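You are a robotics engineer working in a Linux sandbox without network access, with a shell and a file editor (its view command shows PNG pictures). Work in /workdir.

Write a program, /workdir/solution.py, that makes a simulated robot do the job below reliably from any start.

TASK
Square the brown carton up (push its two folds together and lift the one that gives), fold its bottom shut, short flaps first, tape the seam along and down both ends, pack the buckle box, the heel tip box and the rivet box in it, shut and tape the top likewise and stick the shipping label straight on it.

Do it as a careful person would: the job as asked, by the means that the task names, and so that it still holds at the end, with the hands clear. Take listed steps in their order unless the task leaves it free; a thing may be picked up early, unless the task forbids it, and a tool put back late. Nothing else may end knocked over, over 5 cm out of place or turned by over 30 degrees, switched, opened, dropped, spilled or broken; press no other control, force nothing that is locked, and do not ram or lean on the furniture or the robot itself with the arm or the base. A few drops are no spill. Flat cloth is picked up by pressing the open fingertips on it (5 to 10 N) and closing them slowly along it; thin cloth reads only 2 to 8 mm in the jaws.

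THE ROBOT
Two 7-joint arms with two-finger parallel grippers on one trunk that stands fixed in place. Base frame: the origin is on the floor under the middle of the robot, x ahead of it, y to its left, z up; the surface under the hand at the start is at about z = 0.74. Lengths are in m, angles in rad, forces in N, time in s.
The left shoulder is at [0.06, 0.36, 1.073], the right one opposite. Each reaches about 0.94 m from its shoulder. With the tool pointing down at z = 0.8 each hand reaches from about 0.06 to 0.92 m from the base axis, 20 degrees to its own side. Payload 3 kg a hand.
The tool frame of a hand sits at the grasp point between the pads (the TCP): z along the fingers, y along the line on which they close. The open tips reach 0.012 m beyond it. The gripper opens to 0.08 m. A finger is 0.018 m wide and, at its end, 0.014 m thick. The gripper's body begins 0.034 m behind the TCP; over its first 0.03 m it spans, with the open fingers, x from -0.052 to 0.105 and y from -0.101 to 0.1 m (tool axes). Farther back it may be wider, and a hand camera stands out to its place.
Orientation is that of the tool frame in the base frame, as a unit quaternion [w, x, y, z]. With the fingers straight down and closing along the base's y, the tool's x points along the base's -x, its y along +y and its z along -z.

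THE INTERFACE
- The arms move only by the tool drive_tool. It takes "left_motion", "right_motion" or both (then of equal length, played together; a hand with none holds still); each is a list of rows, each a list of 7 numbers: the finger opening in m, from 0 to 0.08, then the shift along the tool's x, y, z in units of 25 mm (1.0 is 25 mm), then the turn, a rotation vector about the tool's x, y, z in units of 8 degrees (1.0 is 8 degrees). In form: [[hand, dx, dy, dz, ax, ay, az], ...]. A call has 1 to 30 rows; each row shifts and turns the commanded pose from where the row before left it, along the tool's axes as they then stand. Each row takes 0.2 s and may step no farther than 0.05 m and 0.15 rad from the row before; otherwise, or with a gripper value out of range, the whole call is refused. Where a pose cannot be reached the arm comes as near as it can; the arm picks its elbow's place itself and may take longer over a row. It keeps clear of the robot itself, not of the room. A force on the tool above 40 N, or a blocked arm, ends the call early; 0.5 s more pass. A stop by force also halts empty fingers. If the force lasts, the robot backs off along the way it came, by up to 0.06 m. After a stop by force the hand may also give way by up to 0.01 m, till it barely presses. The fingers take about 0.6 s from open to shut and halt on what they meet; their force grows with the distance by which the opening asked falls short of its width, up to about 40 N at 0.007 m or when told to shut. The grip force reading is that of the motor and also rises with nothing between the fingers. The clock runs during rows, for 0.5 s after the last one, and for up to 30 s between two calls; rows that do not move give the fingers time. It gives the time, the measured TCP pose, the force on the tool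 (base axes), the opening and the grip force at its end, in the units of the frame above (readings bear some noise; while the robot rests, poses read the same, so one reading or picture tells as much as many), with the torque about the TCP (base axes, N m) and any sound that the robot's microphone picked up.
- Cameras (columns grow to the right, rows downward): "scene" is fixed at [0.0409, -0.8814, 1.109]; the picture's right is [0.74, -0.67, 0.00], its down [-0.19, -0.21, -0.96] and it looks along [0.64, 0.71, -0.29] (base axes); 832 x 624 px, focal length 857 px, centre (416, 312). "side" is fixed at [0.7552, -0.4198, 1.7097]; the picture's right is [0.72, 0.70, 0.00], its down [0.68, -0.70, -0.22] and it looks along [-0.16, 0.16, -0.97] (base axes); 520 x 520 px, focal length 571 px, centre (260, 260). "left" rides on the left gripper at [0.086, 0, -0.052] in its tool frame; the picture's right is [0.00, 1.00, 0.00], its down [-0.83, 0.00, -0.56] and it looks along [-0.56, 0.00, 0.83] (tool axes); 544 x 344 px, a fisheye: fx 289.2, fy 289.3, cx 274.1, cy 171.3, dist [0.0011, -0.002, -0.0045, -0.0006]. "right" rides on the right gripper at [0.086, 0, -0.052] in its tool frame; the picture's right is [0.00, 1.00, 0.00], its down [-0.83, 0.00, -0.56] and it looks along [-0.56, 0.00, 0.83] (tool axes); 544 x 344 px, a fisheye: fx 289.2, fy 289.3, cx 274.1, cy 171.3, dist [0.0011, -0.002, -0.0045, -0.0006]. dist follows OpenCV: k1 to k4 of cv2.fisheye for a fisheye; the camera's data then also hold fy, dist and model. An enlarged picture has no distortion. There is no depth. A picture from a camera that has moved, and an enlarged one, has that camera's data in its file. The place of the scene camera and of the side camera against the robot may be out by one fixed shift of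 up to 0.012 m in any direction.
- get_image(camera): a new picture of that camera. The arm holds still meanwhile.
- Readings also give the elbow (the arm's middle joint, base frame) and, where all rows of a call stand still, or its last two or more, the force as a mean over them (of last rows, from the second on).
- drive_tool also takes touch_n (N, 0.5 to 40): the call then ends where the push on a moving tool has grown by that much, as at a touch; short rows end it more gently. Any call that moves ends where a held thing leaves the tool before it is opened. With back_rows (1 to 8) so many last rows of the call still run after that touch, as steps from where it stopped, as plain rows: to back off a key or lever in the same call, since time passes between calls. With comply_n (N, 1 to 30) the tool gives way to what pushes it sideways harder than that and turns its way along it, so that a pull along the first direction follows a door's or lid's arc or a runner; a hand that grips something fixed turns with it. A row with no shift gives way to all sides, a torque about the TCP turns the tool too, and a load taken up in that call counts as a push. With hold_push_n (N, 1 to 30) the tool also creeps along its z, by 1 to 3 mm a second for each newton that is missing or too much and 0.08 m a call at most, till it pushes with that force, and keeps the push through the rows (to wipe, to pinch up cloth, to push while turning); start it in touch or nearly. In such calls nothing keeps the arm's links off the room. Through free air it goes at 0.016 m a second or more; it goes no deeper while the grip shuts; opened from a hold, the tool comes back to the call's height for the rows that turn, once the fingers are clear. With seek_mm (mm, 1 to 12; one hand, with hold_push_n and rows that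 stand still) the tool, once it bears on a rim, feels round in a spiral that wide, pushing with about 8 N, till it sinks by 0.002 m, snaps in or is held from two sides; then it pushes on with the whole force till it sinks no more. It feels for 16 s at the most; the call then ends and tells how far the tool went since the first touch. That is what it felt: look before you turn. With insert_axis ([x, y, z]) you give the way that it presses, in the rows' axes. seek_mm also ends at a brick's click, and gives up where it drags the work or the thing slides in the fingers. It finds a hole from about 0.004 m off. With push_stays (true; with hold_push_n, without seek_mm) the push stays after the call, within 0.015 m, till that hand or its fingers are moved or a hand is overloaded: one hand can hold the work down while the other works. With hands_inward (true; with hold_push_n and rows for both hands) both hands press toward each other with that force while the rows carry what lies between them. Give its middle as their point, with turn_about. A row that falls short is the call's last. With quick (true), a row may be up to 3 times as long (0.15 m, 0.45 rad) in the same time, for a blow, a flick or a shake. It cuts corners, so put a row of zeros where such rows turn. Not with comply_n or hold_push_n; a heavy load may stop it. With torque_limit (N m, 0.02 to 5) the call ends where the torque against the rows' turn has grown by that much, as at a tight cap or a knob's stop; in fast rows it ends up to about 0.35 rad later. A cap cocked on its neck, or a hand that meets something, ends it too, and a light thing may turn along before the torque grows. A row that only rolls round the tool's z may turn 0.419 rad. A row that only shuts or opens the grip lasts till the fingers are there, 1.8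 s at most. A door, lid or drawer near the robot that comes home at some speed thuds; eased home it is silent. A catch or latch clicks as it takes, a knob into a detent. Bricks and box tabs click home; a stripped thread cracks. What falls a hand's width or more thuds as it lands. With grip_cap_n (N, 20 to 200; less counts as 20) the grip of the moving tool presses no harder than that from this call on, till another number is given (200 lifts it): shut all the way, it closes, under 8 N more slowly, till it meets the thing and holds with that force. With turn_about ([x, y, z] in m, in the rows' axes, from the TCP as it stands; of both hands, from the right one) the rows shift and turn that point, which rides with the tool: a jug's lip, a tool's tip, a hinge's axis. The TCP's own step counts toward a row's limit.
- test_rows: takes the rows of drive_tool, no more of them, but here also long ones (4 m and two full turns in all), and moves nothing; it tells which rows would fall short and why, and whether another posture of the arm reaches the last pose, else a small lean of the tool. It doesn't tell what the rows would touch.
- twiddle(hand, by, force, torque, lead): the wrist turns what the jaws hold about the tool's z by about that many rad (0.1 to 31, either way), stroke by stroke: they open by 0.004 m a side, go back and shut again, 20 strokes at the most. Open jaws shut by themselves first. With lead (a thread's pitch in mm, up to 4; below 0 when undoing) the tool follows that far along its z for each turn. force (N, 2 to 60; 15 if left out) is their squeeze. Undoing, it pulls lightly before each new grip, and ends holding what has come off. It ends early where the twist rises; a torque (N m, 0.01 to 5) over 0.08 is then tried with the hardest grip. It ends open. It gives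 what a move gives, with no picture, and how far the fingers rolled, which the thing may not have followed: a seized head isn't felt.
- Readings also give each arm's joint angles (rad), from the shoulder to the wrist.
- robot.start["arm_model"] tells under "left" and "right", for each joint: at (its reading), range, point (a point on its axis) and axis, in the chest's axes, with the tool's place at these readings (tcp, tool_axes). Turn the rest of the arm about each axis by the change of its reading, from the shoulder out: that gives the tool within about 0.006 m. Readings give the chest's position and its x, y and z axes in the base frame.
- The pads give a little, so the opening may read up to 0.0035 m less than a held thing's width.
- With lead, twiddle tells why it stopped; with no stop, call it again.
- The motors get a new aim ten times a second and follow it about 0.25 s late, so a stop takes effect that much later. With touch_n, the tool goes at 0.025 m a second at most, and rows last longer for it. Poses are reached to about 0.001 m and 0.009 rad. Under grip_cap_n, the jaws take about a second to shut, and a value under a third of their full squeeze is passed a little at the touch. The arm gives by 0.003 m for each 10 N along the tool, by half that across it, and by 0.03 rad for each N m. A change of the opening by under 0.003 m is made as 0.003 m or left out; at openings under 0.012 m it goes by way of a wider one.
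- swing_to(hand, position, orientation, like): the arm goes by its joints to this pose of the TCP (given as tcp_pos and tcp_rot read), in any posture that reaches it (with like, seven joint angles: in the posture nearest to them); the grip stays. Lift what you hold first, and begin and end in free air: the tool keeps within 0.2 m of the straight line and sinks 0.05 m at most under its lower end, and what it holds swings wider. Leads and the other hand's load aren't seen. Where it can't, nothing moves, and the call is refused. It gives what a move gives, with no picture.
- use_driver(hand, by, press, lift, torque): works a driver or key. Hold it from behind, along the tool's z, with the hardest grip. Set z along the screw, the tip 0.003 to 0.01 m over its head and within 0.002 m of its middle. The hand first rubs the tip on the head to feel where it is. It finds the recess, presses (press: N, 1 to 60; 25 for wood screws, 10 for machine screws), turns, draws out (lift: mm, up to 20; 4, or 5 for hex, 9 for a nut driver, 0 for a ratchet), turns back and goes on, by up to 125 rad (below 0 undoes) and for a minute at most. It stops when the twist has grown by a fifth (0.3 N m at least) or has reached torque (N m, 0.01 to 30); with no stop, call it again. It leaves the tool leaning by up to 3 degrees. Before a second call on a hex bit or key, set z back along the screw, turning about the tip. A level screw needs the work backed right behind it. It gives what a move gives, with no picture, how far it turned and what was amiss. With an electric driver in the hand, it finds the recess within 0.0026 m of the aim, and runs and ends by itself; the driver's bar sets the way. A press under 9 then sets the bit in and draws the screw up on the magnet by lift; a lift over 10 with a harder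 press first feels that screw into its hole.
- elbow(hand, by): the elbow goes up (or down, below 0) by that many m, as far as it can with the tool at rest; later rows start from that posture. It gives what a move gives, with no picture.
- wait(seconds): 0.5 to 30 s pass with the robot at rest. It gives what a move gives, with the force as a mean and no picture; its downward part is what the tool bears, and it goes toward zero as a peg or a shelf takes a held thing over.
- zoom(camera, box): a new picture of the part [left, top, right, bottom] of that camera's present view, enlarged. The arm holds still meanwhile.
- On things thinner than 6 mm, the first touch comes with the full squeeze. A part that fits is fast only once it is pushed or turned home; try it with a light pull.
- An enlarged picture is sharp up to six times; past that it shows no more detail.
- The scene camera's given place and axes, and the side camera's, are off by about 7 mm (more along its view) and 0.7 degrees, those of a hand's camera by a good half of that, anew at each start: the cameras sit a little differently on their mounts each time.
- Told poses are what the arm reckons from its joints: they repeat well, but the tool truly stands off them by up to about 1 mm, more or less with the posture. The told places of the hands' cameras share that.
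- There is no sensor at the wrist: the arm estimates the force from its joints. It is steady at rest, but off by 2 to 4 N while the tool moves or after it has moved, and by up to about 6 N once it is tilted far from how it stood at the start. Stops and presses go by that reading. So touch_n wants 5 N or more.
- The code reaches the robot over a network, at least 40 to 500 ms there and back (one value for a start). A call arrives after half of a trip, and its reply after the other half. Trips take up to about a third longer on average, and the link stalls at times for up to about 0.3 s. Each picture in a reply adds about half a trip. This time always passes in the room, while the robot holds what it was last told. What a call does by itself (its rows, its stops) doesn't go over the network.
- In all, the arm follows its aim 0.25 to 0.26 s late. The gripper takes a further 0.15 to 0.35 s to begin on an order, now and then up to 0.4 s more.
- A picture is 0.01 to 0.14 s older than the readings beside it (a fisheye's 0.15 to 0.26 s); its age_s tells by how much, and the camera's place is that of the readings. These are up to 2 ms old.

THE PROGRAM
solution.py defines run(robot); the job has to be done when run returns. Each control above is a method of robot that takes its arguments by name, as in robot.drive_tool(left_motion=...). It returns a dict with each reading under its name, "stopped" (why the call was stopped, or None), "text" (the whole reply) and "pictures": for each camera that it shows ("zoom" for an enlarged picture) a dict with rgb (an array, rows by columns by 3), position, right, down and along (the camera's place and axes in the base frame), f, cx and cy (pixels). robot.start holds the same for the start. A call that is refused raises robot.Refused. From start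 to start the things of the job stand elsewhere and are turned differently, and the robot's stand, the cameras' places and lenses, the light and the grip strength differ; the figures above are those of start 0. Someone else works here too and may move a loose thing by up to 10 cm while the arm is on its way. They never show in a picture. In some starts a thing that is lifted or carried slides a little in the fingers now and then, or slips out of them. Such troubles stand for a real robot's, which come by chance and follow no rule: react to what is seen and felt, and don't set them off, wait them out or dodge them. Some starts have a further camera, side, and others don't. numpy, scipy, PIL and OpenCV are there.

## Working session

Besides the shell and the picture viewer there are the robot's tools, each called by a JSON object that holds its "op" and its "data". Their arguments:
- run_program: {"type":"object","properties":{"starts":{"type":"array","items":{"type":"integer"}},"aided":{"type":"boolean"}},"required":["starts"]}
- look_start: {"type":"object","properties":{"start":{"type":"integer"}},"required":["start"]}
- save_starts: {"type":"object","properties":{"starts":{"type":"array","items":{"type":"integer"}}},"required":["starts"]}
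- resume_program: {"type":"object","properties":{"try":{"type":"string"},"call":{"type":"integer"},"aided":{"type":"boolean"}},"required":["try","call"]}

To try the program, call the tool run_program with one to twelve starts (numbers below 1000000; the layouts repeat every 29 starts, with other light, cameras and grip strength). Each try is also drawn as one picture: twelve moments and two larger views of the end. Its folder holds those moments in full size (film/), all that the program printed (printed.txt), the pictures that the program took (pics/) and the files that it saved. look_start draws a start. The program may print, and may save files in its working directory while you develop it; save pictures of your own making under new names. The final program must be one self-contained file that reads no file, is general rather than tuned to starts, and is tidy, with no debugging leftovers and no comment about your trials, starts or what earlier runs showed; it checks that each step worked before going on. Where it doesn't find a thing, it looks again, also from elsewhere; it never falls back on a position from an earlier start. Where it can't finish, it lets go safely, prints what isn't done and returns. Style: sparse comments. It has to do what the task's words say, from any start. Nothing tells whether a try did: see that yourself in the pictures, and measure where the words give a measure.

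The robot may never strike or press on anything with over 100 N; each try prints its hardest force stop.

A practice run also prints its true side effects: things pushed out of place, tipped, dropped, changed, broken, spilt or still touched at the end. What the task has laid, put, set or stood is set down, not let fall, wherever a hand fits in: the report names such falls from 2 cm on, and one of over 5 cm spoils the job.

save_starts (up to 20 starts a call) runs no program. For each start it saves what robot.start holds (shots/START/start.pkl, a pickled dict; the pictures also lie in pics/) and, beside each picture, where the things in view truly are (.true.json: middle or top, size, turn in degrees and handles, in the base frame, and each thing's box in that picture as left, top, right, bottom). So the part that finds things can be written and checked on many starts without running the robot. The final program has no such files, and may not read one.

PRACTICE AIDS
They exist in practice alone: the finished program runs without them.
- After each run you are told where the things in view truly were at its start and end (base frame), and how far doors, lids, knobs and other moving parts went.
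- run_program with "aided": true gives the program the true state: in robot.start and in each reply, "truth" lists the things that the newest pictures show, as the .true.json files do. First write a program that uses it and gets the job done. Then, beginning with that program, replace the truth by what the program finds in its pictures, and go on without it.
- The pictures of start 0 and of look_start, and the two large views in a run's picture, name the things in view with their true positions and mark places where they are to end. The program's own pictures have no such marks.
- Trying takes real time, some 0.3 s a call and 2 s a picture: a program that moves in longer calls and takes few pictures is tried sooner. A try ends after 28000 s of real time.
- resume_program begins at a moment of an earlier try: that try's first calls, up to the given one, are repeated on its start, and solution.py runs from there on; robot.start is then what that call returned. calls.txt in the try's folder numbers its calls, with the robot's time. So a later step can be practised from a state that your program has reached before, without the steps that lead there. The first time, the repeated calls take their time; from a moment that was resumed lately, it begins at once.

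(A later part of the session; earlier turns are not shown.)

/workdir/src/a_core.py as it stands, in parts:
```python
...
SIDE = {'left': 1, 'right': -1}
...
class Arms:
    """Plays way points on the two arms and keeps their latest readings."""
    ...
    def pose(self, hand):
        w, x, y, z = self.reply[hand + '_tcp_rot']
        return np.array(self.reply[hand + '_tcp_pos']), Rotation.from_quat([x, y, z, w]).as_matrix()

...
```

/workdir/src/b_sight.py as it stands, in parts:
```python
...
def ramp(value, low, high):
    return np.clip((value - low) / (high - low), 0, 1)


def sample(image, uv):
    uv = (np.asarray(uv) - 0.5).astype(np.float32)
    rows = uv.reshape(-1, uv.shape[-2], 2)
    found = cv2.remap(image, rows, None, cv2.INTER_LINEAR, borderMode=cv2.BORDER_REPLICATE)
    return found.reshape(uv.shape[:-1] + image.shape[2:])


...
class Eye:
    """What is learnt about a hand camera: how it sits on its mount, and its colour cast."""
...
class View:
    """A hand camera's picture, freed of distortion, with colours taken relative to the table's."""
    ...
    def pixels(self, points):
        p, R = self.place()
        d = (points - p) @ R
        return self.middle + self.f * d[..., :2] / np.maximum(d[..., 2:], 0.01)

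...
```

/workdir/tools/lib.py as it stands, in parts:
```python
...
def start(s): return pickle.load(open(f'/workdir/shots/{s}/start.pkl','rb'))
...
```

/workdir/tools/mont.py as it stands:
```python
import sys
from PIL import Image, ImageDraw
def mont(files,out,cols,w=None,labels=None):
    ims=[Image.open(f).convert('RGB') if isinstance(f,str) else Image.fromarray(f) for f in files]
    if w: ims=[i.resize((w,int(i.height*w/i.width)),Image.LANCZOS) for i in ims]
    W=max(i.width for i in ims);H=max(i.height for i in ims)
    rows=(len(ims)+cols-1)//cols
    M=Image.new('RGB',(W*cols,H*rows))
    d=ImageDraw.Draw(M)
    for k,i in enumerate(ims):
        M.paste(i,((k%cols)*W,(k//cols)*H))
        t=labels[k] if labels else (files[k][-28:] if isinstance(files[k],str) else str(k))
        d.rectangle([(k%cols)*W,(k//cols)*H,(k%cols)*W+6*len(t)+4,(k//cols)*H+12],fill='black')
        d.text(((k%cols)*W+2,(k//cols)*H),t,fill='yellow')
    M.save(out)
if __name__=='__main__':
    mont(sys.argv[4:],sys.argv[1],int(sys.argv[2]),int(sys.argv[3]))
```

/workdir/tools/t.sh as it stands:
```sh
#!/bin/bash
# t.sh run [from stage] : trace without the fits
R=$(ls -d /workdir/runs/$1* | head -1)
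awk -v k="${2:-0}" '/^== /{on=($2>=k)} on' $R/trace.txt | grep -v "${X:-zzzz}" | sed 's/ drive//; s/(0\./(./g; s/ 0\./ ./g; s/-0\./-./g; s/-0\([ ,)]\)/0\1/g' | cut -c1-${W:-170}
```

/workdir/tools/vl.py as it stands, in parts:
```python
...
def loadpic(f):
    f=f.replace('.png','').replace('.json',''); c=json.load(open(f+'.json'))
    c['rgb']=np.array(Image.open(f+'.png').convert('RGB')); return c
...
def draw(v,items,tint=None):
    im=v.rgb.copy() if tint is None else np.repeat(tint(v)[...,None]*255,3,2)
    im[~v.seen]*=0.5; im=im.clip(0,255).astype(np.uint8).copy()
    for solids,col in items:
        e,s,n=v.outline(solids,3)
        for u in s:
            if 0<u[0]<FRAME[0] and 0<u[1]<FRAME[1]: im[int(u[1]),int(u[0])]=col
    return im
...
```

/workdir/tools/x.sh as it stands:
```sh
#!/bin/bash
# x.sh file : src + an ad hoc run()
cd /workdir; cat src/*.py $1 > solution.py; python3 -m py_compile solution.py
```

```bash
cd /workdir && ls runs/ | tail -8; ls runs/052_start7/pics/*.png | tail -14; W=200 tools/t.sh 052 4 | tail -42
```

```text
046_start21
046_start7
047_start7
048_start7
049_start7
050_start7
051_start7
052_start7
runs/052_start7/pics/132_left.png
runs/052_start7/pics/133_right.png
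runs/052_start7/pics/135_left.png
runs/052_start7/pics/136_right.png
runs/052_start7/pics/142_right.png
runs/052_start7/pics/144_right.png
runs/052_start7/pics/186_left.png
runs/052_start7/pics/187_right.png
runs/052_start7/pics/189_left.png
runs/052_start7/pics/190_right.png
runs/052_start7/pics/192_left.png
runs/052_start7/pics/193_right.png
runs/052_start7/pics/195_left.png
runs/052_start7/pics/196_right.png
121 235s rise:720 L(.513 -.169 .926) F(-2 0 12) w33.3 R(.484 -.535 1.002) F(-1 0 -4) w22.1 T0.20 C(.573 -.249 .864) y0 t90 w90 B:90,90,90,90 T:0,,,1
122 242s tape_seam:1179 L(.513 -.169 .926) F(-1 0 10) w33.3 R(.746 -.169 1.052) F(0 -1 -2) w22.1 T0.45 C(.573 -.250 .864) y0 t90 w90 B:90,90,90,90 T:0,,,1
123 243s roll_onto_wall:1165 L(.513 -.169 .926) F(-1 0 11) w33.3 R(.727 -.170 1.052) F(7 0 -4) w22.1 T-.28 C(.572 -.250 .864) y0 t90 w90 B:90,90,90,90 T:0,,,1
124 244s roll_onto_wall:1165 L(.513 -.169 .926) F(-2 0 11) w33.3 R(.725 -.170 1.053) F(9 1 -4) w22.1 T-.53 C(.572 -.250 .864) y0 t90 w90 B:90,90,90,90 T:0,,,1
125 248s tape_seam:1183 L(.513 -.169 .926) F(-2 0 11) w33.3 R(.718 -.169 1.105) F(2 0 1) w22.1 T0.51 C(.572 -.250 .864) y0 t90 w90 B:90,90,90,90 T:0,,,1
126 250s tape_seam:1188 L(.513 -.169 .926) F(0 -1 10) w33.3 R(.685 -.170 1.100) F(3 1 8) w22.1 T0.94 C(.572 -.250 .864) y0 t90 w90 B:90,90,90,90 T:0,,,1
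127 253s tape_seam:1189 L(.512 .030 1.000) F(0 0 -2) w33.6 R(.685 -.169 1.100) F(1 0 9) w22.1 T0.96 C(.572 -.250 .864) y0 t90 w90 B:90,90,90,90 T:0,,,1
128 259s tape_seam:1190 R(.536 -.169 1.112) F(3 0 5) w22.1 T0.29 C(.572 -.249 .864) y0 t90 w90 B:90,90,90,90 T:0,,,1
129 266s tape_seam:1190 R(.395 -.169 1.081) F(1 0 10) w21.8 T-.39 C(.572 -.249 .864) y0 t90 w90 B:90,90,90,90 T:0,,,1
130 268s tape_seam:1190 R(.364 -.170 1.069) F(4 1 6) w21.8 T-.42 C(.572 -.249 .864) y0 t90 w90 B:90,90,90,90 T:0,,,1
131 272s tape_seam:1192 L(.627 -.120 .929) F(0 1 4) w49.6 R(.364 -.169 1.069) F(2 1 6) w21.8 T-.37 C(.572 -.249 .864) y0 t90 w90 B:90,90,90,90 T:,0,,1
132 273s bear:215 L(.627 -.120 .928) F(-2 2 9) w49.6 R(.364 -.169 1.069) F(3 1 6) w21.8 T-.37 C(.572 -.249 .864) y0 t90 w90 B:90,90,90,90 T:,0,,1
133 274s bear:215 L(.627 -.121 .928) F(-2 2 10) w49.6 R(.364 -.169 1.069) F(3 1 6) w21.8 T-.37 C(.572 -.250 .864) y0 t90 w90 B:90,90,90,90 T:,0,,1
134 274s bear:215 L(.627 -.121 .928) F(-3 2 12) w49.6 R(.364 -.169 1.069) F(3 1 6) w21.8 T-.38 C(.572 -.250 .864) y0 t90 w90 B:90,90,90,90 T:,0,,1
135 277s tape_seam:1194 L(.628 -.121 .928) F(-1 0 12) w49.6 R(.331 -.169 1.053) F(2 0 -2) w22.1 T0.77 C(.572 -.250 .864) y0 t90 w90 B:90,90,90,90 T:,0,,1
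136 278s roll_onto_wall:1165 L(.628 -.121 .928) F(-2 0 12) w49.6 R(.338 -.169 1.057) F(-2 0 -3) w22.1 T0.77 C(.572 -.250 .864) y0 t90 w90 B:90,90,90,90 T:,0,,1
137 279s roll_onto_wall:1165 L(.628 -.121 .928) F(-1 0 12) w49.6 R(.341 -.169 1.058) F(-5 1 -2) w22.1 T1.16 C(.573 -.250 .864) y0 t90 w90 B:90,90,90,90 T:,0,,1
138 280s roll_onto_wall:1165 L(.628 -.120 .928) F(0 0 11) w49.6 R(.344 -.169 1.057) F(-5 0 -1) w22.1 T1.42 C(.574 -.250 .864) y1 t90 w90 B:90,90,90,90 T:,0,,1
139 281s roll_onto_wall:1165 L(.628 -.120 .928) F(1 0 12) w49.6 R(.345 -.169 1.057) F(-6 -1 -3) w22.1 T1.52 C(.574 -.250 .864) y1 t90 w90 B:90,90,90,90 T:,0,,1
140 287s tape_seam:1198 L(.630 -.120 .928) F(4 1 10) w49.6 R(.399 -.169 1.044) F(-11 1 5) w22.4 T1.60 C(.576 -.249 .864) y1 t90 w90 B:90,90,90,90 T:,0,,2
141 288s tape_seam:1198 L(.630 -.120 .928) F(4 1 10) w49.6 R(.401 -.169 1.045) F(-13 -1 8) w22.4 T1.62 C(.576 -.249 .864) y1 t90 w90 B:90,90,90,90 T:,0,,2
142 291s tape_seam:1200 L(.630 -.120 .928) F(2 2 11) w49.6 R(.376 -.320 1.056) F(1 1 -2) w22.1 T0.74 C(.576 -.249 .864) y1 t90 w90 B:90,90,90,90 T:,0,,2
143 293s tape_seam:1202 L(.627 .000 1.031) F(-1 2 -1) w49.6 C(.574 -.249 .864) y1 t90 w90 B:90,90,90,90 T:,0,,2
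144 295s tape_seam:1203 R(.462 -.419 1.123) F(1 1 -4) w22.1 T0.70 C(.574 -.249 .864) y1 t90 w90 B:90,90,90,90 T:,0,,2
145 301s put_gun:817 R(.479 -.512 .792) F(0 0 -6) w22.1 T0.21 C(.574 -.249 .864) y1 t90 w90 B:90,90,90,90 T:,,1,2
146 302s put_gun:818 R(.479 -.513 .772) F(-1 2 -1) w22.1 T-.14 C(.574 -.249 .864) y1 t90 w90 B:90,90,90,90 T:,,1,2
147 304s put_gun:819 R(.479 -.513 .771) F(-3 1 1) w60.2 T-.22 C(.574 -.249 .864) y1 t90 w90 B:90,90,90,90 T:,,1,2
148 306s rise:720 R(.480 -.514 .983) F(0 1 -2) w60.2 C(.574 -.249 .864) y1 t90 w90 B:90,90,90,90 T:,0,,2
149 308s rise:720 L(.628 .001 1.046) F(-1 0 -2) w49.6 R(.479 -.513 1.047) F(-1 1 0) w60.2 C(.574 -.249 .864) y1 t90 w90 B:90,90,90,90 T:,0,,2
150 310s find_carton:1051 L(.525 -.037 1.118) F(0 0 -1) w79.7 R(.525 -.302 1.120) F(0 0 -2) w80.0 C(.574 -.249 .864) y1 t90 w90 B:90,90,90,90 T:0,,1,2
   fit fit_carton (.5736 -.1732) (.3 89.9 82.6 84.0 82.5 83.0) m0.92
153 313s tape_shut:1212 L(.458 -.052 1.032) F(0 0 -1) w79.7 R(.459 -.295 1.033) F(0 0 0) w80.0 C(.574 -.249 .864) y1 t90 w90 B:90,90,90,90 T:0,,1,2
156 316s tape_shut:1213 L(.632 -.070 1.043) F(-2 1 -1) w79.7 R(.633 -.276 1.044) F(-2 0 0) w80.0 C(.574 -.249 .864) y1 t90 w90 B:90,90,90,90 T:,0,1,2
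== 5 turn_over after call 158
159 319s find_carton:1051 L(.525 -.041 1.119) F(1 -1 -2) w79.7 R(.526 -.305 1.119) F(0 0 -1) w80.0 C(.574 -.249 .864) y1 t90 w90 B:90,90,90,90 T:0,,1,2
   fit fit_carton (.5730 -.1733) (.2 89.9 81.2 83.5 82.5 81.9) m0.92
162 324s tip_onto_end:1012 L(.507 -.022 1.025) F(1 3 0) w39.7 R(.509 -.324 1.026) F(2 0 2) w40.0 C(.574 -.249 .864) y1 t90 w90 B:90,90,90,90 T:0,,1,2
163 326s tip_onto_end:1013 L(.508 -.082 .885) F(0 8 0) w40.0 R(.508 -.264 .887) F(1 -6 1) w40.0 C(.574 -.249 .864) y0 t90 w90 B:90,90,90,90 T:0,,1,1
164 327s bear:215 L(.508 -.083 .885) F(-2 10 2) w40.0 R(.508 -.264 .887) F(2 -7 2) w40.0 C(.575 -.249 .864) y0 t90 w90 B:90,90,90,90 T:0,,1,1
165 334s tip_onto_end:1017 L(.532 -.081 .973) F(0 8 2) w39.7 R(.532 -.262 .973) F(-1 -6 -1) w40.0 C(.469 -.247 1.004) y179 t91 w90 B:90,90,90,90 T:0,,0,1
166 338s tip_onto_end:1017 L(.541 -.079 .977) F(0 10 0) w39.7 R(.542 -.261 .978) F(3 -6 -1) w40.0 C(.490 -.245 .933) y178 t90 w90 B:90,90,90,90 T:0,,0,1
FAILED 5 turn_over: Trouble('the left arm fell short') at turn_over:1031 tip_onto_end:1017 both:201 move:167 play:192
```

```bash
cd /workdir && python3 tools/mont.py v/m.png 2 544 runs/052_start7/pics/{186_left,187_right,189_left,190_right,192_left,193_right}.png; ls runs/052_start7; tail -12 runs/052_start7/calls.txt
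```

```text
calls.txt
film
film.png
log.pkl
pics
printed.txt
solution.py
state_03.pkl
state_04.pkl
state_05.pkl
trace.txt
155 312.9 s get_image
156 316.3 s drive_tool
157 316.4 s get_image
158 316.5 s get_image
159 318.7 s drive_tool
160 318.7 s get_image
161 318.8 s get_image
162 323.6 s drive_tool
163 326.3 s drive_tool
164 327.1 s drive_tool
165 333.7 s drive_tool
166 337.8 s drive_tool
```

View /workdir/v/m.png

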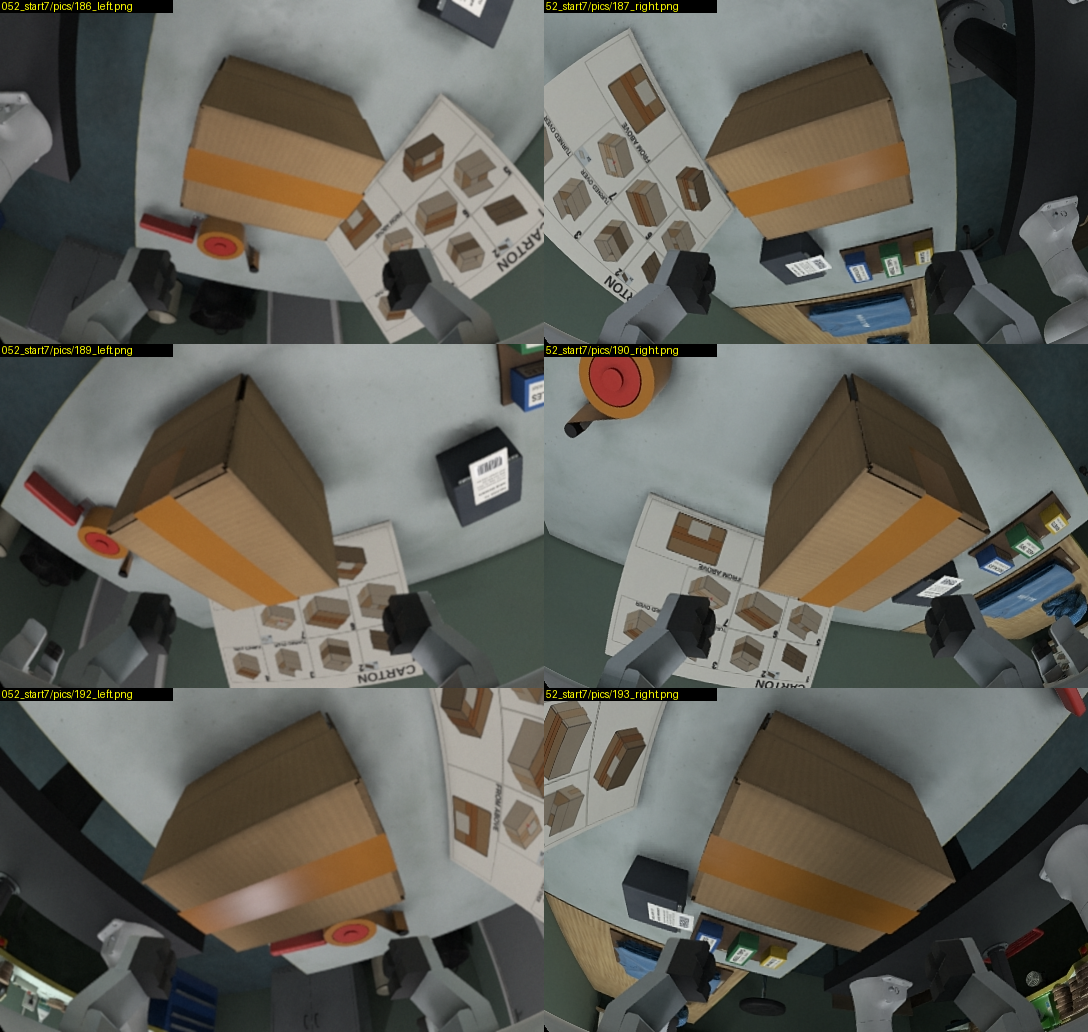

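```bash
cd /workdir && cat > /tmp/t1.py <<'E'
exec(open('/workdir/tools/vl.py').read())
L=pickle.load(open('runs/052_start7/log.pkl','rb'))
fs=sorted(f for f in glob.glob('runs/052_start7/pics/*.png') if '/000_' not in f)
print(len(L),len(fs))
ims=[]
for e,f in list(zip(L,fs))[-8:-2]:
    eye=Eye(); eye.mount=e['mount']; eye.cast=e['cast']
    v=View(loadpic(f),eye,e['w'])
    top=0.8643+0.048+0.00175
    def strip(y,kind):
        if kind=='top': return np.array([[0.5736+u,-0.1732+y,top] for u in np.linspace(-0.1,0.1,11)])
        return np.array([[0.5736-0.1085,-0.1732+y,top-u] for u in np.linspace(0.005,0.07,14)])
    print(f)
    for kind in ('top','near'):
        for y in (0,0.045):
            uv=v.pixels(strip(y,kind))
            print(' ',kind,y,'s',np.round(sample(v.sunny,uv),2),'\n        w',np.round(sample(v.warm,uv),2))
    ims.append(draw(v,[],lambda v: ramp(v.warm+v.sunny,0.3,1.4)))
mont(ims,'v/m.png',2,500)
E
python3 /tmp/t1.py | head -60
```

```text
20 20
runs/052_start7/pics/186_left.png
  top 0 s [0.71 0.74 0.73 0.74 0.76 0.77 0.77 0.78 0.78 0.81 0.78] 
        w [0.45 0.45 0.45 0.45 0.45 0.45 0.45 0.45 0.44 0.44 0.45]
  top 0.045 s [0.26 0.28 0.28 0.28 0.28 0.28 0.28 0.28 0.28 0.29 0.25] 
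        w [0.23 0.25 0.24 0.25 0.25 0.24 0.24 0.23 0.23 0.23 0.21]
  near 0 s [0.38 0.46 0.54 0.59 0.55 0.37 0.25 0.24 0.25 0.25 0.26 0.26 0.26 0.26] 
        w [0.33 0.37 0.4  0.41 0.4  0.32 0.24 0.23 0.24 0.24 0.24 0.24 0.24 0.24]
  near 0.045 s [0.09 0.12 0.16 0.18 0.2  0.22 0.24 0.26 0.25 0.27 0.26 0.29 0.31 0.29] 
        w [0.11 0.14 0.17 0.19 0.21 0.22 0.23 0.23 0.23 0.24 0.22 0.22 0.21 0.21]
runs/052_start7/pics/187_right.png
  top 0 s [0.62 0.44 0.3  0.31 0.45 0.58 0.68 0.74 0.77 0.79 0.8 ] 
        w [0.44 0.38 0.32 0.32 0.38 0.41 0.43 0.44 0.45 0.45 0.45]
  top 0.045 s [0.26 0.28 0.28 0.28 0.29 0.28 0.28 0.28 0.28 0.27 0.25] 
        w [0.24 0.25 0.25 0.25 0.25 0.25 0.24 0.24 0.24 0.24 0.22]
  near 0 s [0.31 0.43 0.5  0.55 0.6  0.52 0.33 0.26 0.25 0.25 0.25 0.26 0.26 0.26] 
        w [0.28 0.34 0.38 0.41 0.43 0.4  0.29 0.23 0.24 0.24 0.24 0.24 0.24 0.24]
  near 0.045 s [0.06 0.08 0.12 0.2  0.44 0.59 0.62 0.63 0.63 0.64 0.65 0.64 0.63 0.61] 
        w [0.06 0.09 0.12 0.19 0.36 0.42 0.43 0.44 0.43 0.44 0.44 0.44 0.44 0.44]
runs/052_start7/pics/189_left.png
  top 0 s [0.79 0.79 0.79 0.78 0.75 0.74 0.73 0.73 0.72 0.75 0.7 ] 
        w [0.46 0.45 0.45 0.44 0.44 0.44 0.44 0.44 0.43 0.44 0.43]
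  top 0.045 s [0.26 0.28 0.29 0.29 0.29 0.29 0.29 0.29 0.28 0.27 0.19] 
        w [0.23 0.24 0.24 0.24 0.24 0.23 0.24 0.23 0.23 0.23 0.17]
  near 0 s [0.36 0.32 0.32 0.33 0.32 0.31 0.31 0.32 0.3  0.29 0.31 0.31 0.3  0.29] 
        w [0.31 0.31 0.31 0.3  0.3  0.3  0.3  0.3  0.3  0.29 0.28 0.26 0.23 0.21]
  near 0.045 s [0.28 0.3  0.29 0.31 0.31 0.3  0.3  0.31 0.3  0.3  0.29 0.29 0.29 0.3 ] 
        w [0.24 0.22 0.23 0.22 0.22 0.21 0.22 0.21 0.22 0.23 0.23 0.22 0.22 0.21]
runs/052_start7/pics/190_right.png
  top 0 s [0.77 0.76 0.77 0.77 0.74 0.74 0.73 0.75 0.77 0.77 0.73] 
        w [0.45 0.45 0.45 0.45 0.45 0.45 0.45 0.45 0.45 0.44 0.44]
  top 0.045 s [0.24 0.29 0.29 0.29 0.29 0.28 0.28 0.28 0.28 0.28 0.17] 
        w [0.22 0.24 0.24 0.25 0.24 0.25 0.24 0.24 0.24 0.24 0.15]
  near 0 s [0.3  0.3  0.29 0.3  0.28 0.29 0.29 0.29 0.29 0.29 0.3  0.3  0.29 0.29] 
        w [0.29 0.28 0.28 0.29 0.28 0.28 0.28 0.29 0.28 0.28 0.27 0.24 0.22 0.21]
  near 0.045 s [0.29 0.28 0.28 0.31 0.28 0.3  0.29 0.29 0.3  0.29 0.29 0.29 0.28 0.29] 
        w [0.23 0.22 0.22 0.21 0.22 0.21 0.22 0.22 0.22 0.22 0.22 0.22 0.22 0.22]
runs/052_start7/pics/192_left.png
  top 0 s [0.4  0.24 0.12 0.04 0.02 0.07 0.26 0.52 0.65 0.73 0.76] 
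        w [0.38 0.33 0.24 0.16 0.14 0.19 0.33 0.41 0.44 0.45 0.45]
  top 0.045 s [0.25 0.28 0.29 0.28 0.29 0.28 0.29 0.28 0.28 0.27 0.26] 
        w [0.23 0.24 0.23 0.24 0.23 0.24 0.24 0.24 0.24 0.24 0.23]
  near 0 s [0.42 0.41 0.41 0.39 0.3  0.28 0.29 0.28 0.28 0.29 0.29 0.28 0.29 0.29] 
        w [0.4  0.39 0.39 0.36 0.26 0.24 0.24 0.24 0.24 0.24 0.24 0.23 0.24 0.24]
  near 0.045 s [0.21 0.28 0.28 0.28 0.29 0.28 0.28 0.27 0.28 0.29 0.32 0.32 0.32 0.33] 
        w [0.19 0.24 0.24 0.24 0.24 0.24 0.24 0.24 0.22 0.21 0.22 0.22 0.22 0.22]
runs/052_start7/pics/193_right.png
  top 0 s [0.86 0.84 0.85 0.81 0.83 0.84 0.8  0.79 0.72 0.62 0.52] 
        w [0.47 0.47 0.45 0.45 0.45 0.44 0.45 0.45 0.45 0.43 0.4 ]
  top 0.045 s [0.25 0.3  0.28 0.29 0.29 0.29 0.28 0.28 0.29 0.28 0.26] 
        w [0.23 0.24 0.24 0.24 0.24 0.23 0.24 0.23 0.24 0.24 0.23]
  near 0 s [0.86 0.88 0.86 0.83 0.46 0.3  0.29 0.29 0.28 0.29 0.28 0.29 0.29 0.29] 
        w [0.47 0.47 0.47 0.46 0.33 0.24 0.24 0.24 0.24 0.23 0.23 0.23 0.24 0.24]
  near 0.045 s [0.22 0.26 0.36 0.76 0.84 0.84 0.83 0.83 0.83 0.82 0.83 0.82 0.81 0.59] 
        w [0.21 0.25 0.3  0.45 0.46 0.46 0.46 0.46 0.45 0.45 0.45 0.45 0.45 0.37]
```

View /workdir/v/m.png

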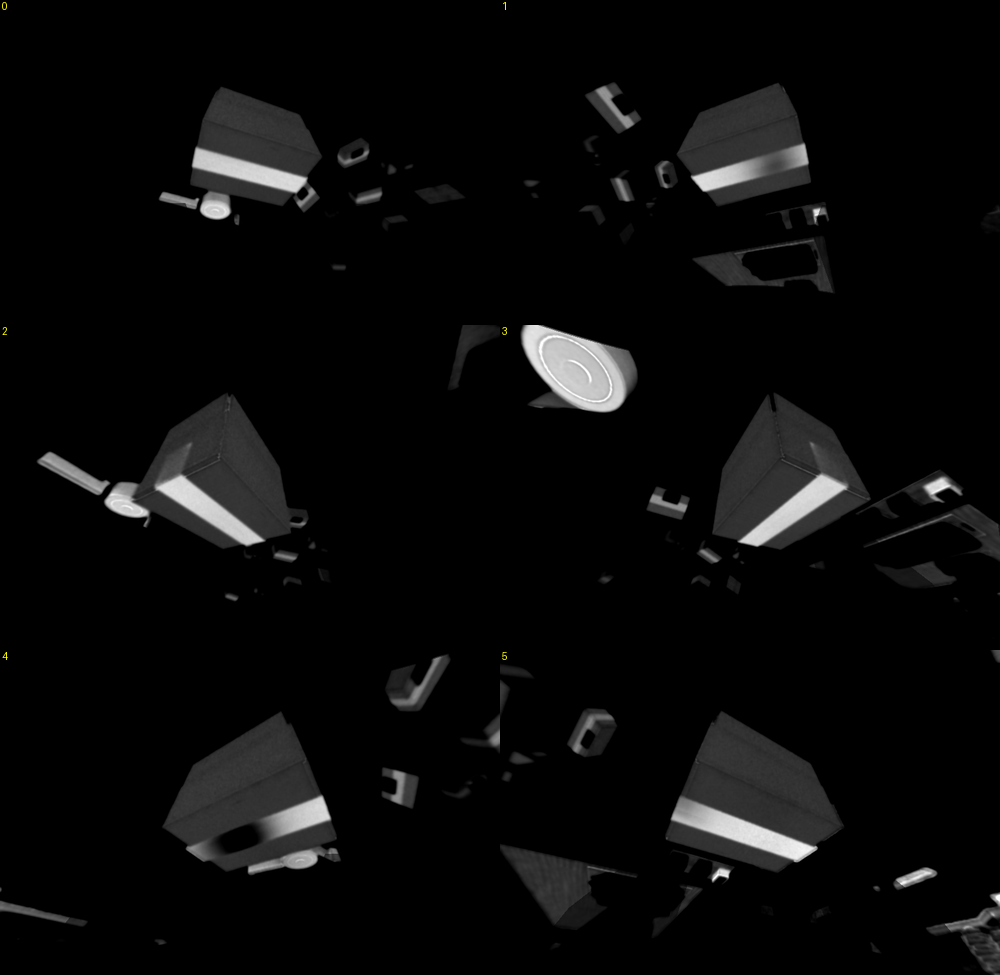

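```bash
cd /workdir
cat > /tmp/x.py <<'E'

def run(robot):
    print(robot.start['text'][:900])
    a = Arms(robot)
    for h in SIDE:
        p, R = a.pose(h)
        print(h, np.round(R, 2).tolist())
        v = R.T @ Y
        rows = [[0.04, 0, 0, 0, *(v * 1.0).tolist()]] * 6
        print(robot.test_rows(**{h + '_motion': rows})['text'][:700])
E
tools/x.sh /tmp/x.py; cat tools/lib.py | head -80
```

```text
import json,glob,sys,os
from PIL import Image
exec(open('/workdir/dev/base.py').read()); exec(open('/workdir/dev/cam.py').read())
sys.path.insert(0,'/workdir/tools')
from mont import mont
def loadpic(f):
    f=f.replace('.png','').replace('.json',''); c=json.load(open(f+'.json'))
    c={k:(np.array(v) if isinstance(v,list) else v) for k,v in c.items()}
    c['rgb']=np.array(Image.open(f+'.png').convert('RGB')); return c
def start(s): return pickle.load(open(f'/workdir/shots/{s}/start.pkl','rb'))
def truth(s):
    T={}
    for f in glob.glob(f'/workdir/shots/{s}/pics/*.true.json'):
        for t in json.load(open(f))['things']: T[t['name']]=t
    return T
def lastrun(k=-1): return sorted(glob.glob('/workdir/runs/*'),key=lambda f:int(os.path.basename(f).split('_')[0]))[k]
exec(open('/workdir/dev/kin.py').read())
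def margin(arm,q): return np.minimum(q-arm.lim[:,0],arm.lim[:,1]-q)
def follow(arm,path,q,pull=0.02):
    out=[]
    for p,R in path:
        q,e=arm.ik(p,R,q,iters=12,pull=pull,margin=0.02); out.append((q,e))
    return out
def best(arm,path,n=12,seed=0):
    rng=np.random.default_rng(seed); res=[]
    for k in range(n):
        q=arm.at if k==0 else rng.uniform(arm.lim[:,0]*0.7,arm.lim[:,1]*0.7)
        q,e=arm.ik(*path[0],q,iters=80,pull=0.05)
        if e>3e-3: continue
        o=follow(arm,path,q); res.append((max(e for q,e in o),min(margin(arm,q).min() for q,e in o),o[0][0],o[-1][0],min(arm.fk(q)[2][3][2] for q,e in o)))
    return sorted(res,key=lambda r:(r[0]>2e-3,-r[1]))
def interp(a,b,n):
    rv=Rot.from_matrix(a[1].T@b[1]).as_rotvec()
    return [(a[0]+(b[0]-a[0])*k/n,a[1]@Rot.from_rotvec(rv*k/n).as_matrix()) for k in range(1,n+1)]
```

{"op": "resume_program", "data": {"try": "052_start7", "call": 166, "aided": true}}

```text
start 7: the program ran to its end; ended at 337 s after 2 calls; force stops 0; side effects: ct carton is still touched; ct carton back is still touched; picture: runs/053_start7/film.png
truly, at the start (base frame, m): brown carton middle [0.536, -0.047, 0.742], turned -70.0 degrees; buckle box middle [0.615, 0.273, 0.766], turned -90.0 degrees; brown carton inside top [0.496, -0.062, 0.818], turned -70.0 degrees; heel tip box middle [0.527, 0.274, 0.767], turned -90.0 degrees; rivet box middle [0.443, 0.274, 0.764], turned -90.0 degrees; shipping label middle [0.705, 0.144, 0.815], turned -83.0 degrees; brown carton back wall middle [0.587, -0.188, 0.751], turned to 178.0 degrees (shut 90.0, open 0.0); brown carton right wall middle [0.597, -0.217, 0.744], turned to 2.0 degrees (shut 90.0, open 0.0); brown carton back top flap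 middle [0.668, -0.159, 0.751], turned to 0.0 degrees (shut 90.0, open 0.0); brown carton back bottom flap middle [0.506, -0.218, 0.751], turned to 0.0 degrees (shut 90.0, open 0.0); brown carton right top flap middle [0.675, -0.188, 0.744], turned to -0.0 degrees (shut 90.0, open 0.0); brown carton right bottom flap middle [0.52, -0.245, 0.744], turned to -0.0 degrees (shut 90.0, open 0.0); brown carton front top flap middle [0.617, -0.018, 0.742], turned to 0.0 degrees (shut 90.0, open 0.0); brown carton left wall middle [0.526, -0.019, 0.748], turned to 2.0 degrees (shut 90.0, open 0.0); brown carton front bottom flap middle [0.455, -0.077, 0.742], turned to 0.0 degrees (shut 90.0, open 0.0); order board middle [0.53, 0.284, 0.744], turned 180.0 degrees
truly, at the end (base frame, m): brown carton middle [0.489, -0.245, 0.932], turned 178.0 degrees; buckle box middle [0.615, 0.273, 0.766], turned -90.0 degrees; brown carton inside top [0.527, -0.169, 0.911], turned 178.0 degrees; heel tip box middle [0.527, 0.274, 0.767], turned -90.0 degrees; rivet box middle [0.443, 0.274, 0.764], turned -90.0 degrees; shipping label middle [0.705, 0.144, 0.815], turned -83.0 degrees; brown carton back wall middle [0.492, -0.092, 0.933], turned to 90.3 degrees (shut 90.0, open 0.0); brown carton back bottom flap middle [0.532, -0.131, 0.908], turned to 90.2 degrees (shut 90.0, open 0.0); brown carton front bottom flap middle [0.531, -0.208, 0.908], turned to 90.2 degrees (shut 90.0, open 0.0); brown carton left bottom flap middle [0.564, -0.17, 0.969], turned to 89.9 degrees (shut 90.0, open 0.0); brown carton left wall middle [0.545, -0.17, 1.024], turned to 89.8 degrees (shut 90.0, open 0.0); brown carton back top flap middle [0.418, -0.092, 0.977], turned to 1.2 degrees (shut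 90.0, open 0.0); brown carton front top flap middle [0.415, -0.244, 0.977], turned to 0.7 degrees (shut 90.0, open 0.0); brown carton left top flap middle [0.475, -0.169, 1.067], turned to 0.0 degrees (shut 90.0, open 0.0); brown carton right bottom flap middle [0.493, -0.168, 0.851], turned to 89.9 degrees (shut 90.0, open 0.0); brown carton right wall middle [0.436, -0.167, 0.841], turned to 89.8 degrees (shut 90.0, open 0.0)
truly, parts that move: brown carton back wall turns from 90 (shut) to 0 (open) degrees: 178 at the start, 89.8 to 178 on the way, 90.3 at the end; brown carton right wall turns from 90 (shut) to 0 (open) degrees: 2 at the start, 2 to 90.2 on the way, 89.8 at the end; brown carton back top flap turns from 90 (shut) to 0 (open) degrees: 0 at the start, 0 to 1.5 on the way, 1.2 at the end; brown carton back bottom flap turns from 90 (shut) to 0 (open) degrees: 0 at the start, -0.4 to 90.3 on the way, 90.2 at the end; brown carton right top flap turns from 90 (shut) to 0 (open) degrees: -0 at the start, -0 to -0 on the way, -0 at the end; brown carton right bottom flap turns from 90 (shut) to 0 (open) degrees: -0 at the start, -0 to 111.9 on the way, 89.9 at the end; brown carton front top flap turns from 90 (shut) to 0 (open) degrees: 0 at the start, -0.2 to 1.5 on the way, 0.7 at the end; brown carton left wall turns from 90 (shut) to 0 (open) degrees: 2 at the start, 2 to 90.2 on the way, 89.8 at the end
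clock: 336.5
left_tcp_pos: [0.5402, -0.0788, 0.9775]
left_tcp_rot: [0.705, 0.708, -0.028, 0.031]
left_contact_force: [-1.0, 6.9, 0.2]
left_ft_torque: [0.18, 0.12, -0.18]
left_width: 0.0397
left_grasp_force: 0.0
left_joint angles: [-1.44, -1.265, 1.822, 2.211, 2.854, 1.979, -3.644]
left_elbow: [0.0991, 0.045, 1.1479]
left hand out of reach, approached as far as the arm can: row 8 (row 8: joint 5, 7 at its end (1 is at the shoulder); short by 0.001 m and 0.14 rad)
right_tcp_pos: [0.5412, -0.2606, 0.9784]
right_tcp_rot: [-0.703, 0.703, 0.08, 0.08]
right_contact_force: [1.0, -4.9, 1.1]
right_ft_torque: [0.35, 0.48, -0.07]
right_width: 0.04
right_grasp_force: 0.1
right_joint angles: [-1.59, 1.487, 1.375, 2.384, 0.11, 0.796, -3.643]
right_elbow: [0.1351, -0.678, 1.0831]
left joints allow a turn about the tool's z of: [0.0, -6.283]
right joints allow a turn about the tool's z of: [6.283, -0.175
left [[1.0, -0.08, 0.0], [0.0, -0.0, -1.0], [0.08, 1.0, -0.0]]
every row is in reach
right [[0.97, 0.22, 0.0], [0.0, 0.0, 1.0], [0.22, -0.97, -0.0]]
every row is in reach
```

```bash
cd /workdir && sed -n '/^def run/,$p' runs/036_start0/solution.py; cat runs/036_start0/printed.txt | cut -c1-260 | head -30; echo ------; sed -n '/^def run/,$p' runs/037_start0/solution.py;  cat dev/kin.py
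```

```text
def run(robot):
    b=Bot(robot); b.w['left']=0.05; b.w['right']=0.0
    def sh(t): sh2(b,t)
    c,e,n=A(0.554,-0.261,0),A(1,0,0),A(0,1,0)
    b.move('right',*gpose(c-e*0.14+UP*0.87,-e,60),step=0.01); b.move('right',*gpose(c-e*0.14+UP*0.88-n*0.15,-e,60),step=0.02)
    b.move('left',b.cmd['left'][0]+UP*0.03,step=0.01); b.move('left',b.cmd['left'][0]+UP*0.08+n*0.12)
    G=A(0.58,-0.684,0.769); Rg=Rz(-4); R=Rg@DOWN
    b.move('right',*gpose(c-e*0.05+UP*0.92-n*0.25,-e,60),step=0.02)
    b.move('right',G+Rg@GRIP+UP*0.2,R,step=0.02,turn=0.08); b.move('right',G+Rg@GRIP+UP*0.02,step=0.02); b.move('right',G+Rg@GRIP,step=0.004); gun_truth(b)
    b.move('right',w=0.05); b.move('right',G+Rg@GRIP+UP*0.25)
    c,e,n=box_frame(robot.get_image(camera='side')); print(c,e); gun_truth(b)
    S={'left':1,'right':-1}
    def clamp(P,half,t): return {h:(P+n*s*(half+0.012),rot(n,t-45)@toward(frame(-n*s,e),UP),0.04) for h,s in S.items()}
    P=c-e*0.03+UP*0.879
    for h,like in(('left',[0.1,0.7,0.5,1.8,1.8,1,0.6]),('right',[-0.2,0.5,-0.2,2,1.4,1.8,0.6])):
        p,R,w=clamp(P+UP*0.13,0.14,0)[h]; swing(b,h,p,R,like)
    b.show(); sh('swung')
    both(b,clamp(P+UP*0.05,0.10,0)); both(b,clamp(P,0.10,0)); both(b,clamp(P,0.0795,0),step=0.005); sh('touch')
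    both(b,clamp(P,0.075,0)); sh('clamp'); robot.get_image(camera='scene')
    P1=A(0.575,P[1],0.96)
    both(b,clamp(P+UP*0.02,0.075,0),step=0.005); sh('lift'); both(b,clamp(P1,0.075,0),step=0.015); sh('lift')
    for t in(30,60,90): both(b,clamp(P1,0.075,t),turn=0.08); sh(t)
    robot.get_image(camera='scene')
    P2=A(0.575,P[1],0.8785); both(b,clamp(P2+UP*0.015,0.075,90),step=0.015); both(b,clamp(P2,0.075,90),step=0.004); sh('down')
    both(b,clamp(P2,0.10,90),step=0.006); sh('free'); b.show(); both(b,clamp(P2+UP*0.13,0.14,90))
    robot.get_image(camera='scene'); dump(robot.get_image(camera='side'),'top flap')
   gun [0.588, -0.685, 0.777] -4.0 1 in tool [-0.0472  0.0169 -0.0026] [ 0.0459  0.0004 -0.0027] w 0.022 39.7 [-0.36, 0.21, 0.31] [-0.8, 0.7, -3.8]
[ 0.5527 -0.26    0.    ] [0.9998 0.0175 0.    ]
   gun [0.59, -0.685, 0.769] -3.0 0 in tool [-0.0504  0.0177  0.2555] [ 0.0424 -0.0021  0.2534] w 0.05 0.0 [-0.14, 0.0, -0.07] [-0.2, 0.0, 0.1]
 left [ 0.5203 -0.1087  1.0091] err [-0.2 -0.1 -0.1] 0.1 F [0.9, -1.9, -1.7] w 0.0504 q [0.817, 0.37, -0.262, 2.138, 2.103, 1.293, -0.19]
 right [ 0.5259 -0.4125  1.0093] err [0. 0. 0.] 0.0 F [-3.8, 1.4, 1.5] w 0.05 q [-0.648, 0.386, 0.101, 2.1, 1.082, 1.883, -0.197]
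swung C[0.554, -0.337, 0.864] yaw1.0 tilt90 rw89.8 | B: l89.7 r89.7 f89.9 b89.9 | T: l-0.0 f0.8 b0.6  [0.9, -1.9, -1.7] [-3.8, 1.4, 1.5] 
touch C[0.554, -0.337, 0.864] yaw1.0 tilt90 rw89.8 | B: l89.7 r89.7 f89.9 b89.9 | T: l-0.0 f0.8 b0.6  [1.9, -0.8, -2.1] [-3.5, 0.9, 1.7] 
clamp C[0.554, -0.337, 0.864] yaw1.0 tilt90 rw89.8 | B: l89.7 r89.7 f89.9 b89.9 | T: l-0.0 f0.8 b0.5  [1.3, 6.1, 0.0] [-3.7, -6.5, 1.6] 
lift C[0.555, -0.337, 0.884] yaw1.0 tilt90 rw89.8 | B: l89.7 r89.7 f89.8 b89.9 | T: l-0.0 f0.8 b0.4  [3.1, 4.9, -1.9] [-3.4, -5.4, 1.0] 
lift C[0.607, -0.337, 0.945] yaw1.0 tilt90 rw89.8 | B: l89.7 r89.7 f89.8 b89.9 | T: l-0.0 f0.8 b0.4  [1.8, 4.0, -0.8] [-4.1, -4.6, -0.4] 
30 C[0.595, -0.337, 0.931] yaw1.0 tilt90 rw89.8 | B: l89.7 r89.7 f89.8 b89.8 | T: l-0.0 f0.8 b0.4  [1.3, 4.4, -1.6] [-2.7, -4.5, 1.3] 
60 C[0.579, -0.337, 0.926] yaw1.0 tilt90 rw89.8 | B: l89.7 r89.7 f89.8 b89.8 | T: l-0.0 f0.8 b0.4  [2.5, 5.2, -2.2] [-2.9, -5.1, 1.3] 
90 C[0.561, -0.338, 0.929] yaw177.0 tilt90 rw89.8 | B: l89.7 r89.7 f89.8 b89.8 | T: l-0.0 f0.8 b0.4  [2.1, 6.6, -1.4] [-3.0, -6.3, 2.1] 
down C[0.561, -0.338, 0.849] yaw172.0 tilt90 rw89.8 | B: l89.7 r89.7 f89.8 b89.8 | T: l-0.0 r0.0 f0.8 b0.4  [1.9, 5.4, 1.9] [-3.2, -5.9, 5.5] 
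free C[0.559, -0.338, 0.848] yaw91.0 tilt90 rw89.8 | B: l89.7 r89.7 f89.8 b89.8 | T: l0.0 r0.2 f0.8 b0.4  [2.4, -2.4, -2.0] [-4.5, 1.5, 1.8] 
 left [ 0.5727 -0.1492  0.8782] err [-0.3453 -0.6476 -0.3   ] 0.3 F [2.4, -2.4, -2.0] w 0.0403 q [0.635, 0.792, -0.07, 1.792, 2.126, 1.304, 1.283]
 right [ 0.5768 -0.3733  0.8777] err [-0.1547 -0.7818 -0.8   ] 0.1 F [-4.5, 1.5, 1.8] w 0.0399 q [-0.48, 0.731, 0.054, 1.911, 1.15, 1.754, 1.255]
brown carton left top flap {'centre': [0.475, -0.263, 0.955], 'axis': [0.02, -1.0, 0.0], 'pivot': [0.513, -0.263, 0.955], 'now': 0.0}
brown carton front top flap {'centre': [0.473, -0.34, 0.848], 'axis': [0.0, 0.0, -1.0], 'pivot': [0.511, -0.339, 0.848], 'now': 0.8}
brown carton back top flap {'centre': [0.47, -0.187, 0.849], 'axis': [0.0, 0.0, 1.0], 'pivot': [0.508, -0.186, 0.849], 'now': 0.4}
------
def run(robot):
    b=Bot(robot); b.w['left']=0.04; b.w['right']=0.04
    def sh(t): sh2(b,t)
    X,Y=A(1,0,0),A(0,1,0)
    b.move('right',b.cmd['right'][0]-Y*0.08+UP*0.05); swing(b,'right',A(0.45,-0.55,1.05),DOWN,[0,-0.3,0,2.4,0,1,0])
    C=A(0.557,-0.262,0.8485); g=A(-0.096,0,0.1065); R0=toward(frame(X,UP),Y)
    b.move('left',b.cmd['left'][0]+Y*0.06+UP*0.06)
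    swing(b,'left',C+g-X*0.03+Y*0.2+UP*0.05,R0,[0.7,0.5,0.6,2.1,-2,1.6,0.9]); b.show(); sh('swung')
    b.move('left',C+g-X*0.045+Y*0.2); b.move('left',C+g-X*0.045); b.move('left',C+g,step=0.01); sh('at')
    b.move('left',w=0.0,grip_cap_n=30); b.move('left'); sh('pinch')
    b.move('left',C+g+UP*0.02,step=0.005); sh('lift')
    rv=Rot.from_matrix(DOWN@R0.T).as_rotvec(); C1=A(0.53,-0.25,0.92); C0=C+UP*0.07
    b.move('left',C0+g,step=0.015)
    for k0 in(0,10,20):
        b.play({'left':[(C0+(C1-C0)*k/30+Rot.from_rotvec(rv*k/30).as_matrix()@g,Rot.from_rotvec(rv*k/30).as_matrix()@R0,0.0) for k in range(k0+1,k0+11)]}); sh(k0)
    robot.get_image(camera='scene')
    Q=DOWN@R0.T; C2=A(0.53,-0.25,0.74+0.05)
    b.move('left',C2+Q@g+UP*0.025,step=0.015); sh('near'); b.move('left',C2+Q@g,step=0.004); sh('down')
    b.move('left',w=0.03); b.move('left',b.cmd['left'][0]+UP*0.1); sh('up')
    r=robot.get_image(camera='side'); dump(r,'top flap'); dump(r,'inside'); dump(r,'wall')
    B=TR(r)['buckle box']; Rb=toward(frame(-UP,Rz(B['yaw'])[:,1]),-Y); p=A(*B['centre'][:2],0.782)
    b.move('left',p+UP*0.22,Rb,0.08); b.move('left',p+UP*0.03); b.move('left',p,step=0.01); b.move('left',w=0.0,grip_cap_n=25); b.move('left'); shr(b,'grip','left')
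    b.move('left',p+UP*0.2,step=0.025); shr(b,'lifted','left')
    b.move('left',A(0.53,-0.25,0.98)); b.move('left',A(0.53,-0.25,0.89),step=0.015); shr(b,'in','left')
    robot.get_image(camera='scene')
    b.move('left',w=0.075); shr(b,'drop','left'); b.move('left',A(0.53,-0.2,1.05)); print(b.last['text'][-300:])
    robot.get_image(camera='side')
class Arm:
    def __init__(s,model,chest=A(0,0,1.073)):
        s.at=A(*model['at']); s.lim=np.array(model['range']); s.pt=np.array(model['point'])+chest; s.ax=np.array([unit(a) for a in model['axis']])
        s.tcp=A(*model['tcp'])+chest; u,_,v=np.linalg.svd(np.array(model['tool_axes']).T); s.R=u@v
        s.K=[np.array([[0,-a[2],a[1]],[a[2],0,-a[0]],[-a[1],a[0],0]]) for a in s.ax]; s.KK=[k@k for k in s.K]
    def fk(s,q):
        R=np.eye(3); t=np.zeros(3); P=[];X=[]
        for i in range(7):
            P.append(R@s.pt[i]+t); X.append(R@s.ax[i]); d=q[i]-s.at[i]
            Q=np.eye(3)+np.sin(d)*s.K[i]+(1-np.cos(d))*s.KK[i]
            t=t+R@(s.pt[i]-Q@s.pt[i]); R=R@Q
        return R@s.tcp+t,R@s.R,np.array(P),np.array(X)
    def ik(s,p,R,q,iters=60,margin=0.05,pull=0.0):
        q=np.array(q,float); mid=s.lim.mean(1)
        for _ in range(iters):
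            a,Q,P,X=s.fk(q); e=np.r_[p-a,0.3*Rot.from_matrix(R@Q.T).as_rotvec()]
            if np.linalg.norm(e)<3e-4 and not pull: break
            J=np.vstack([np.cross(X,a-P).T,0.3*X.T]); Ji=J.T@np.linalg.inv(J@J.T+4e-4*np.eye(6))
            d=Ji@e
            if pull:
                u=(q-mid)/(0.5*(s.lim[:,1]-s.lim[:,0])); d+=(np.eye(7)-Ji@J)@(-pull*u**5)
            d*=min(1,0.3/max(np.abs(d).max(),1e-9))
            q=np.clip(q+d,s.lim[:,0]+margin,s.lim[:,1]-margin)
        return q,np.linalg.norm(e)
```

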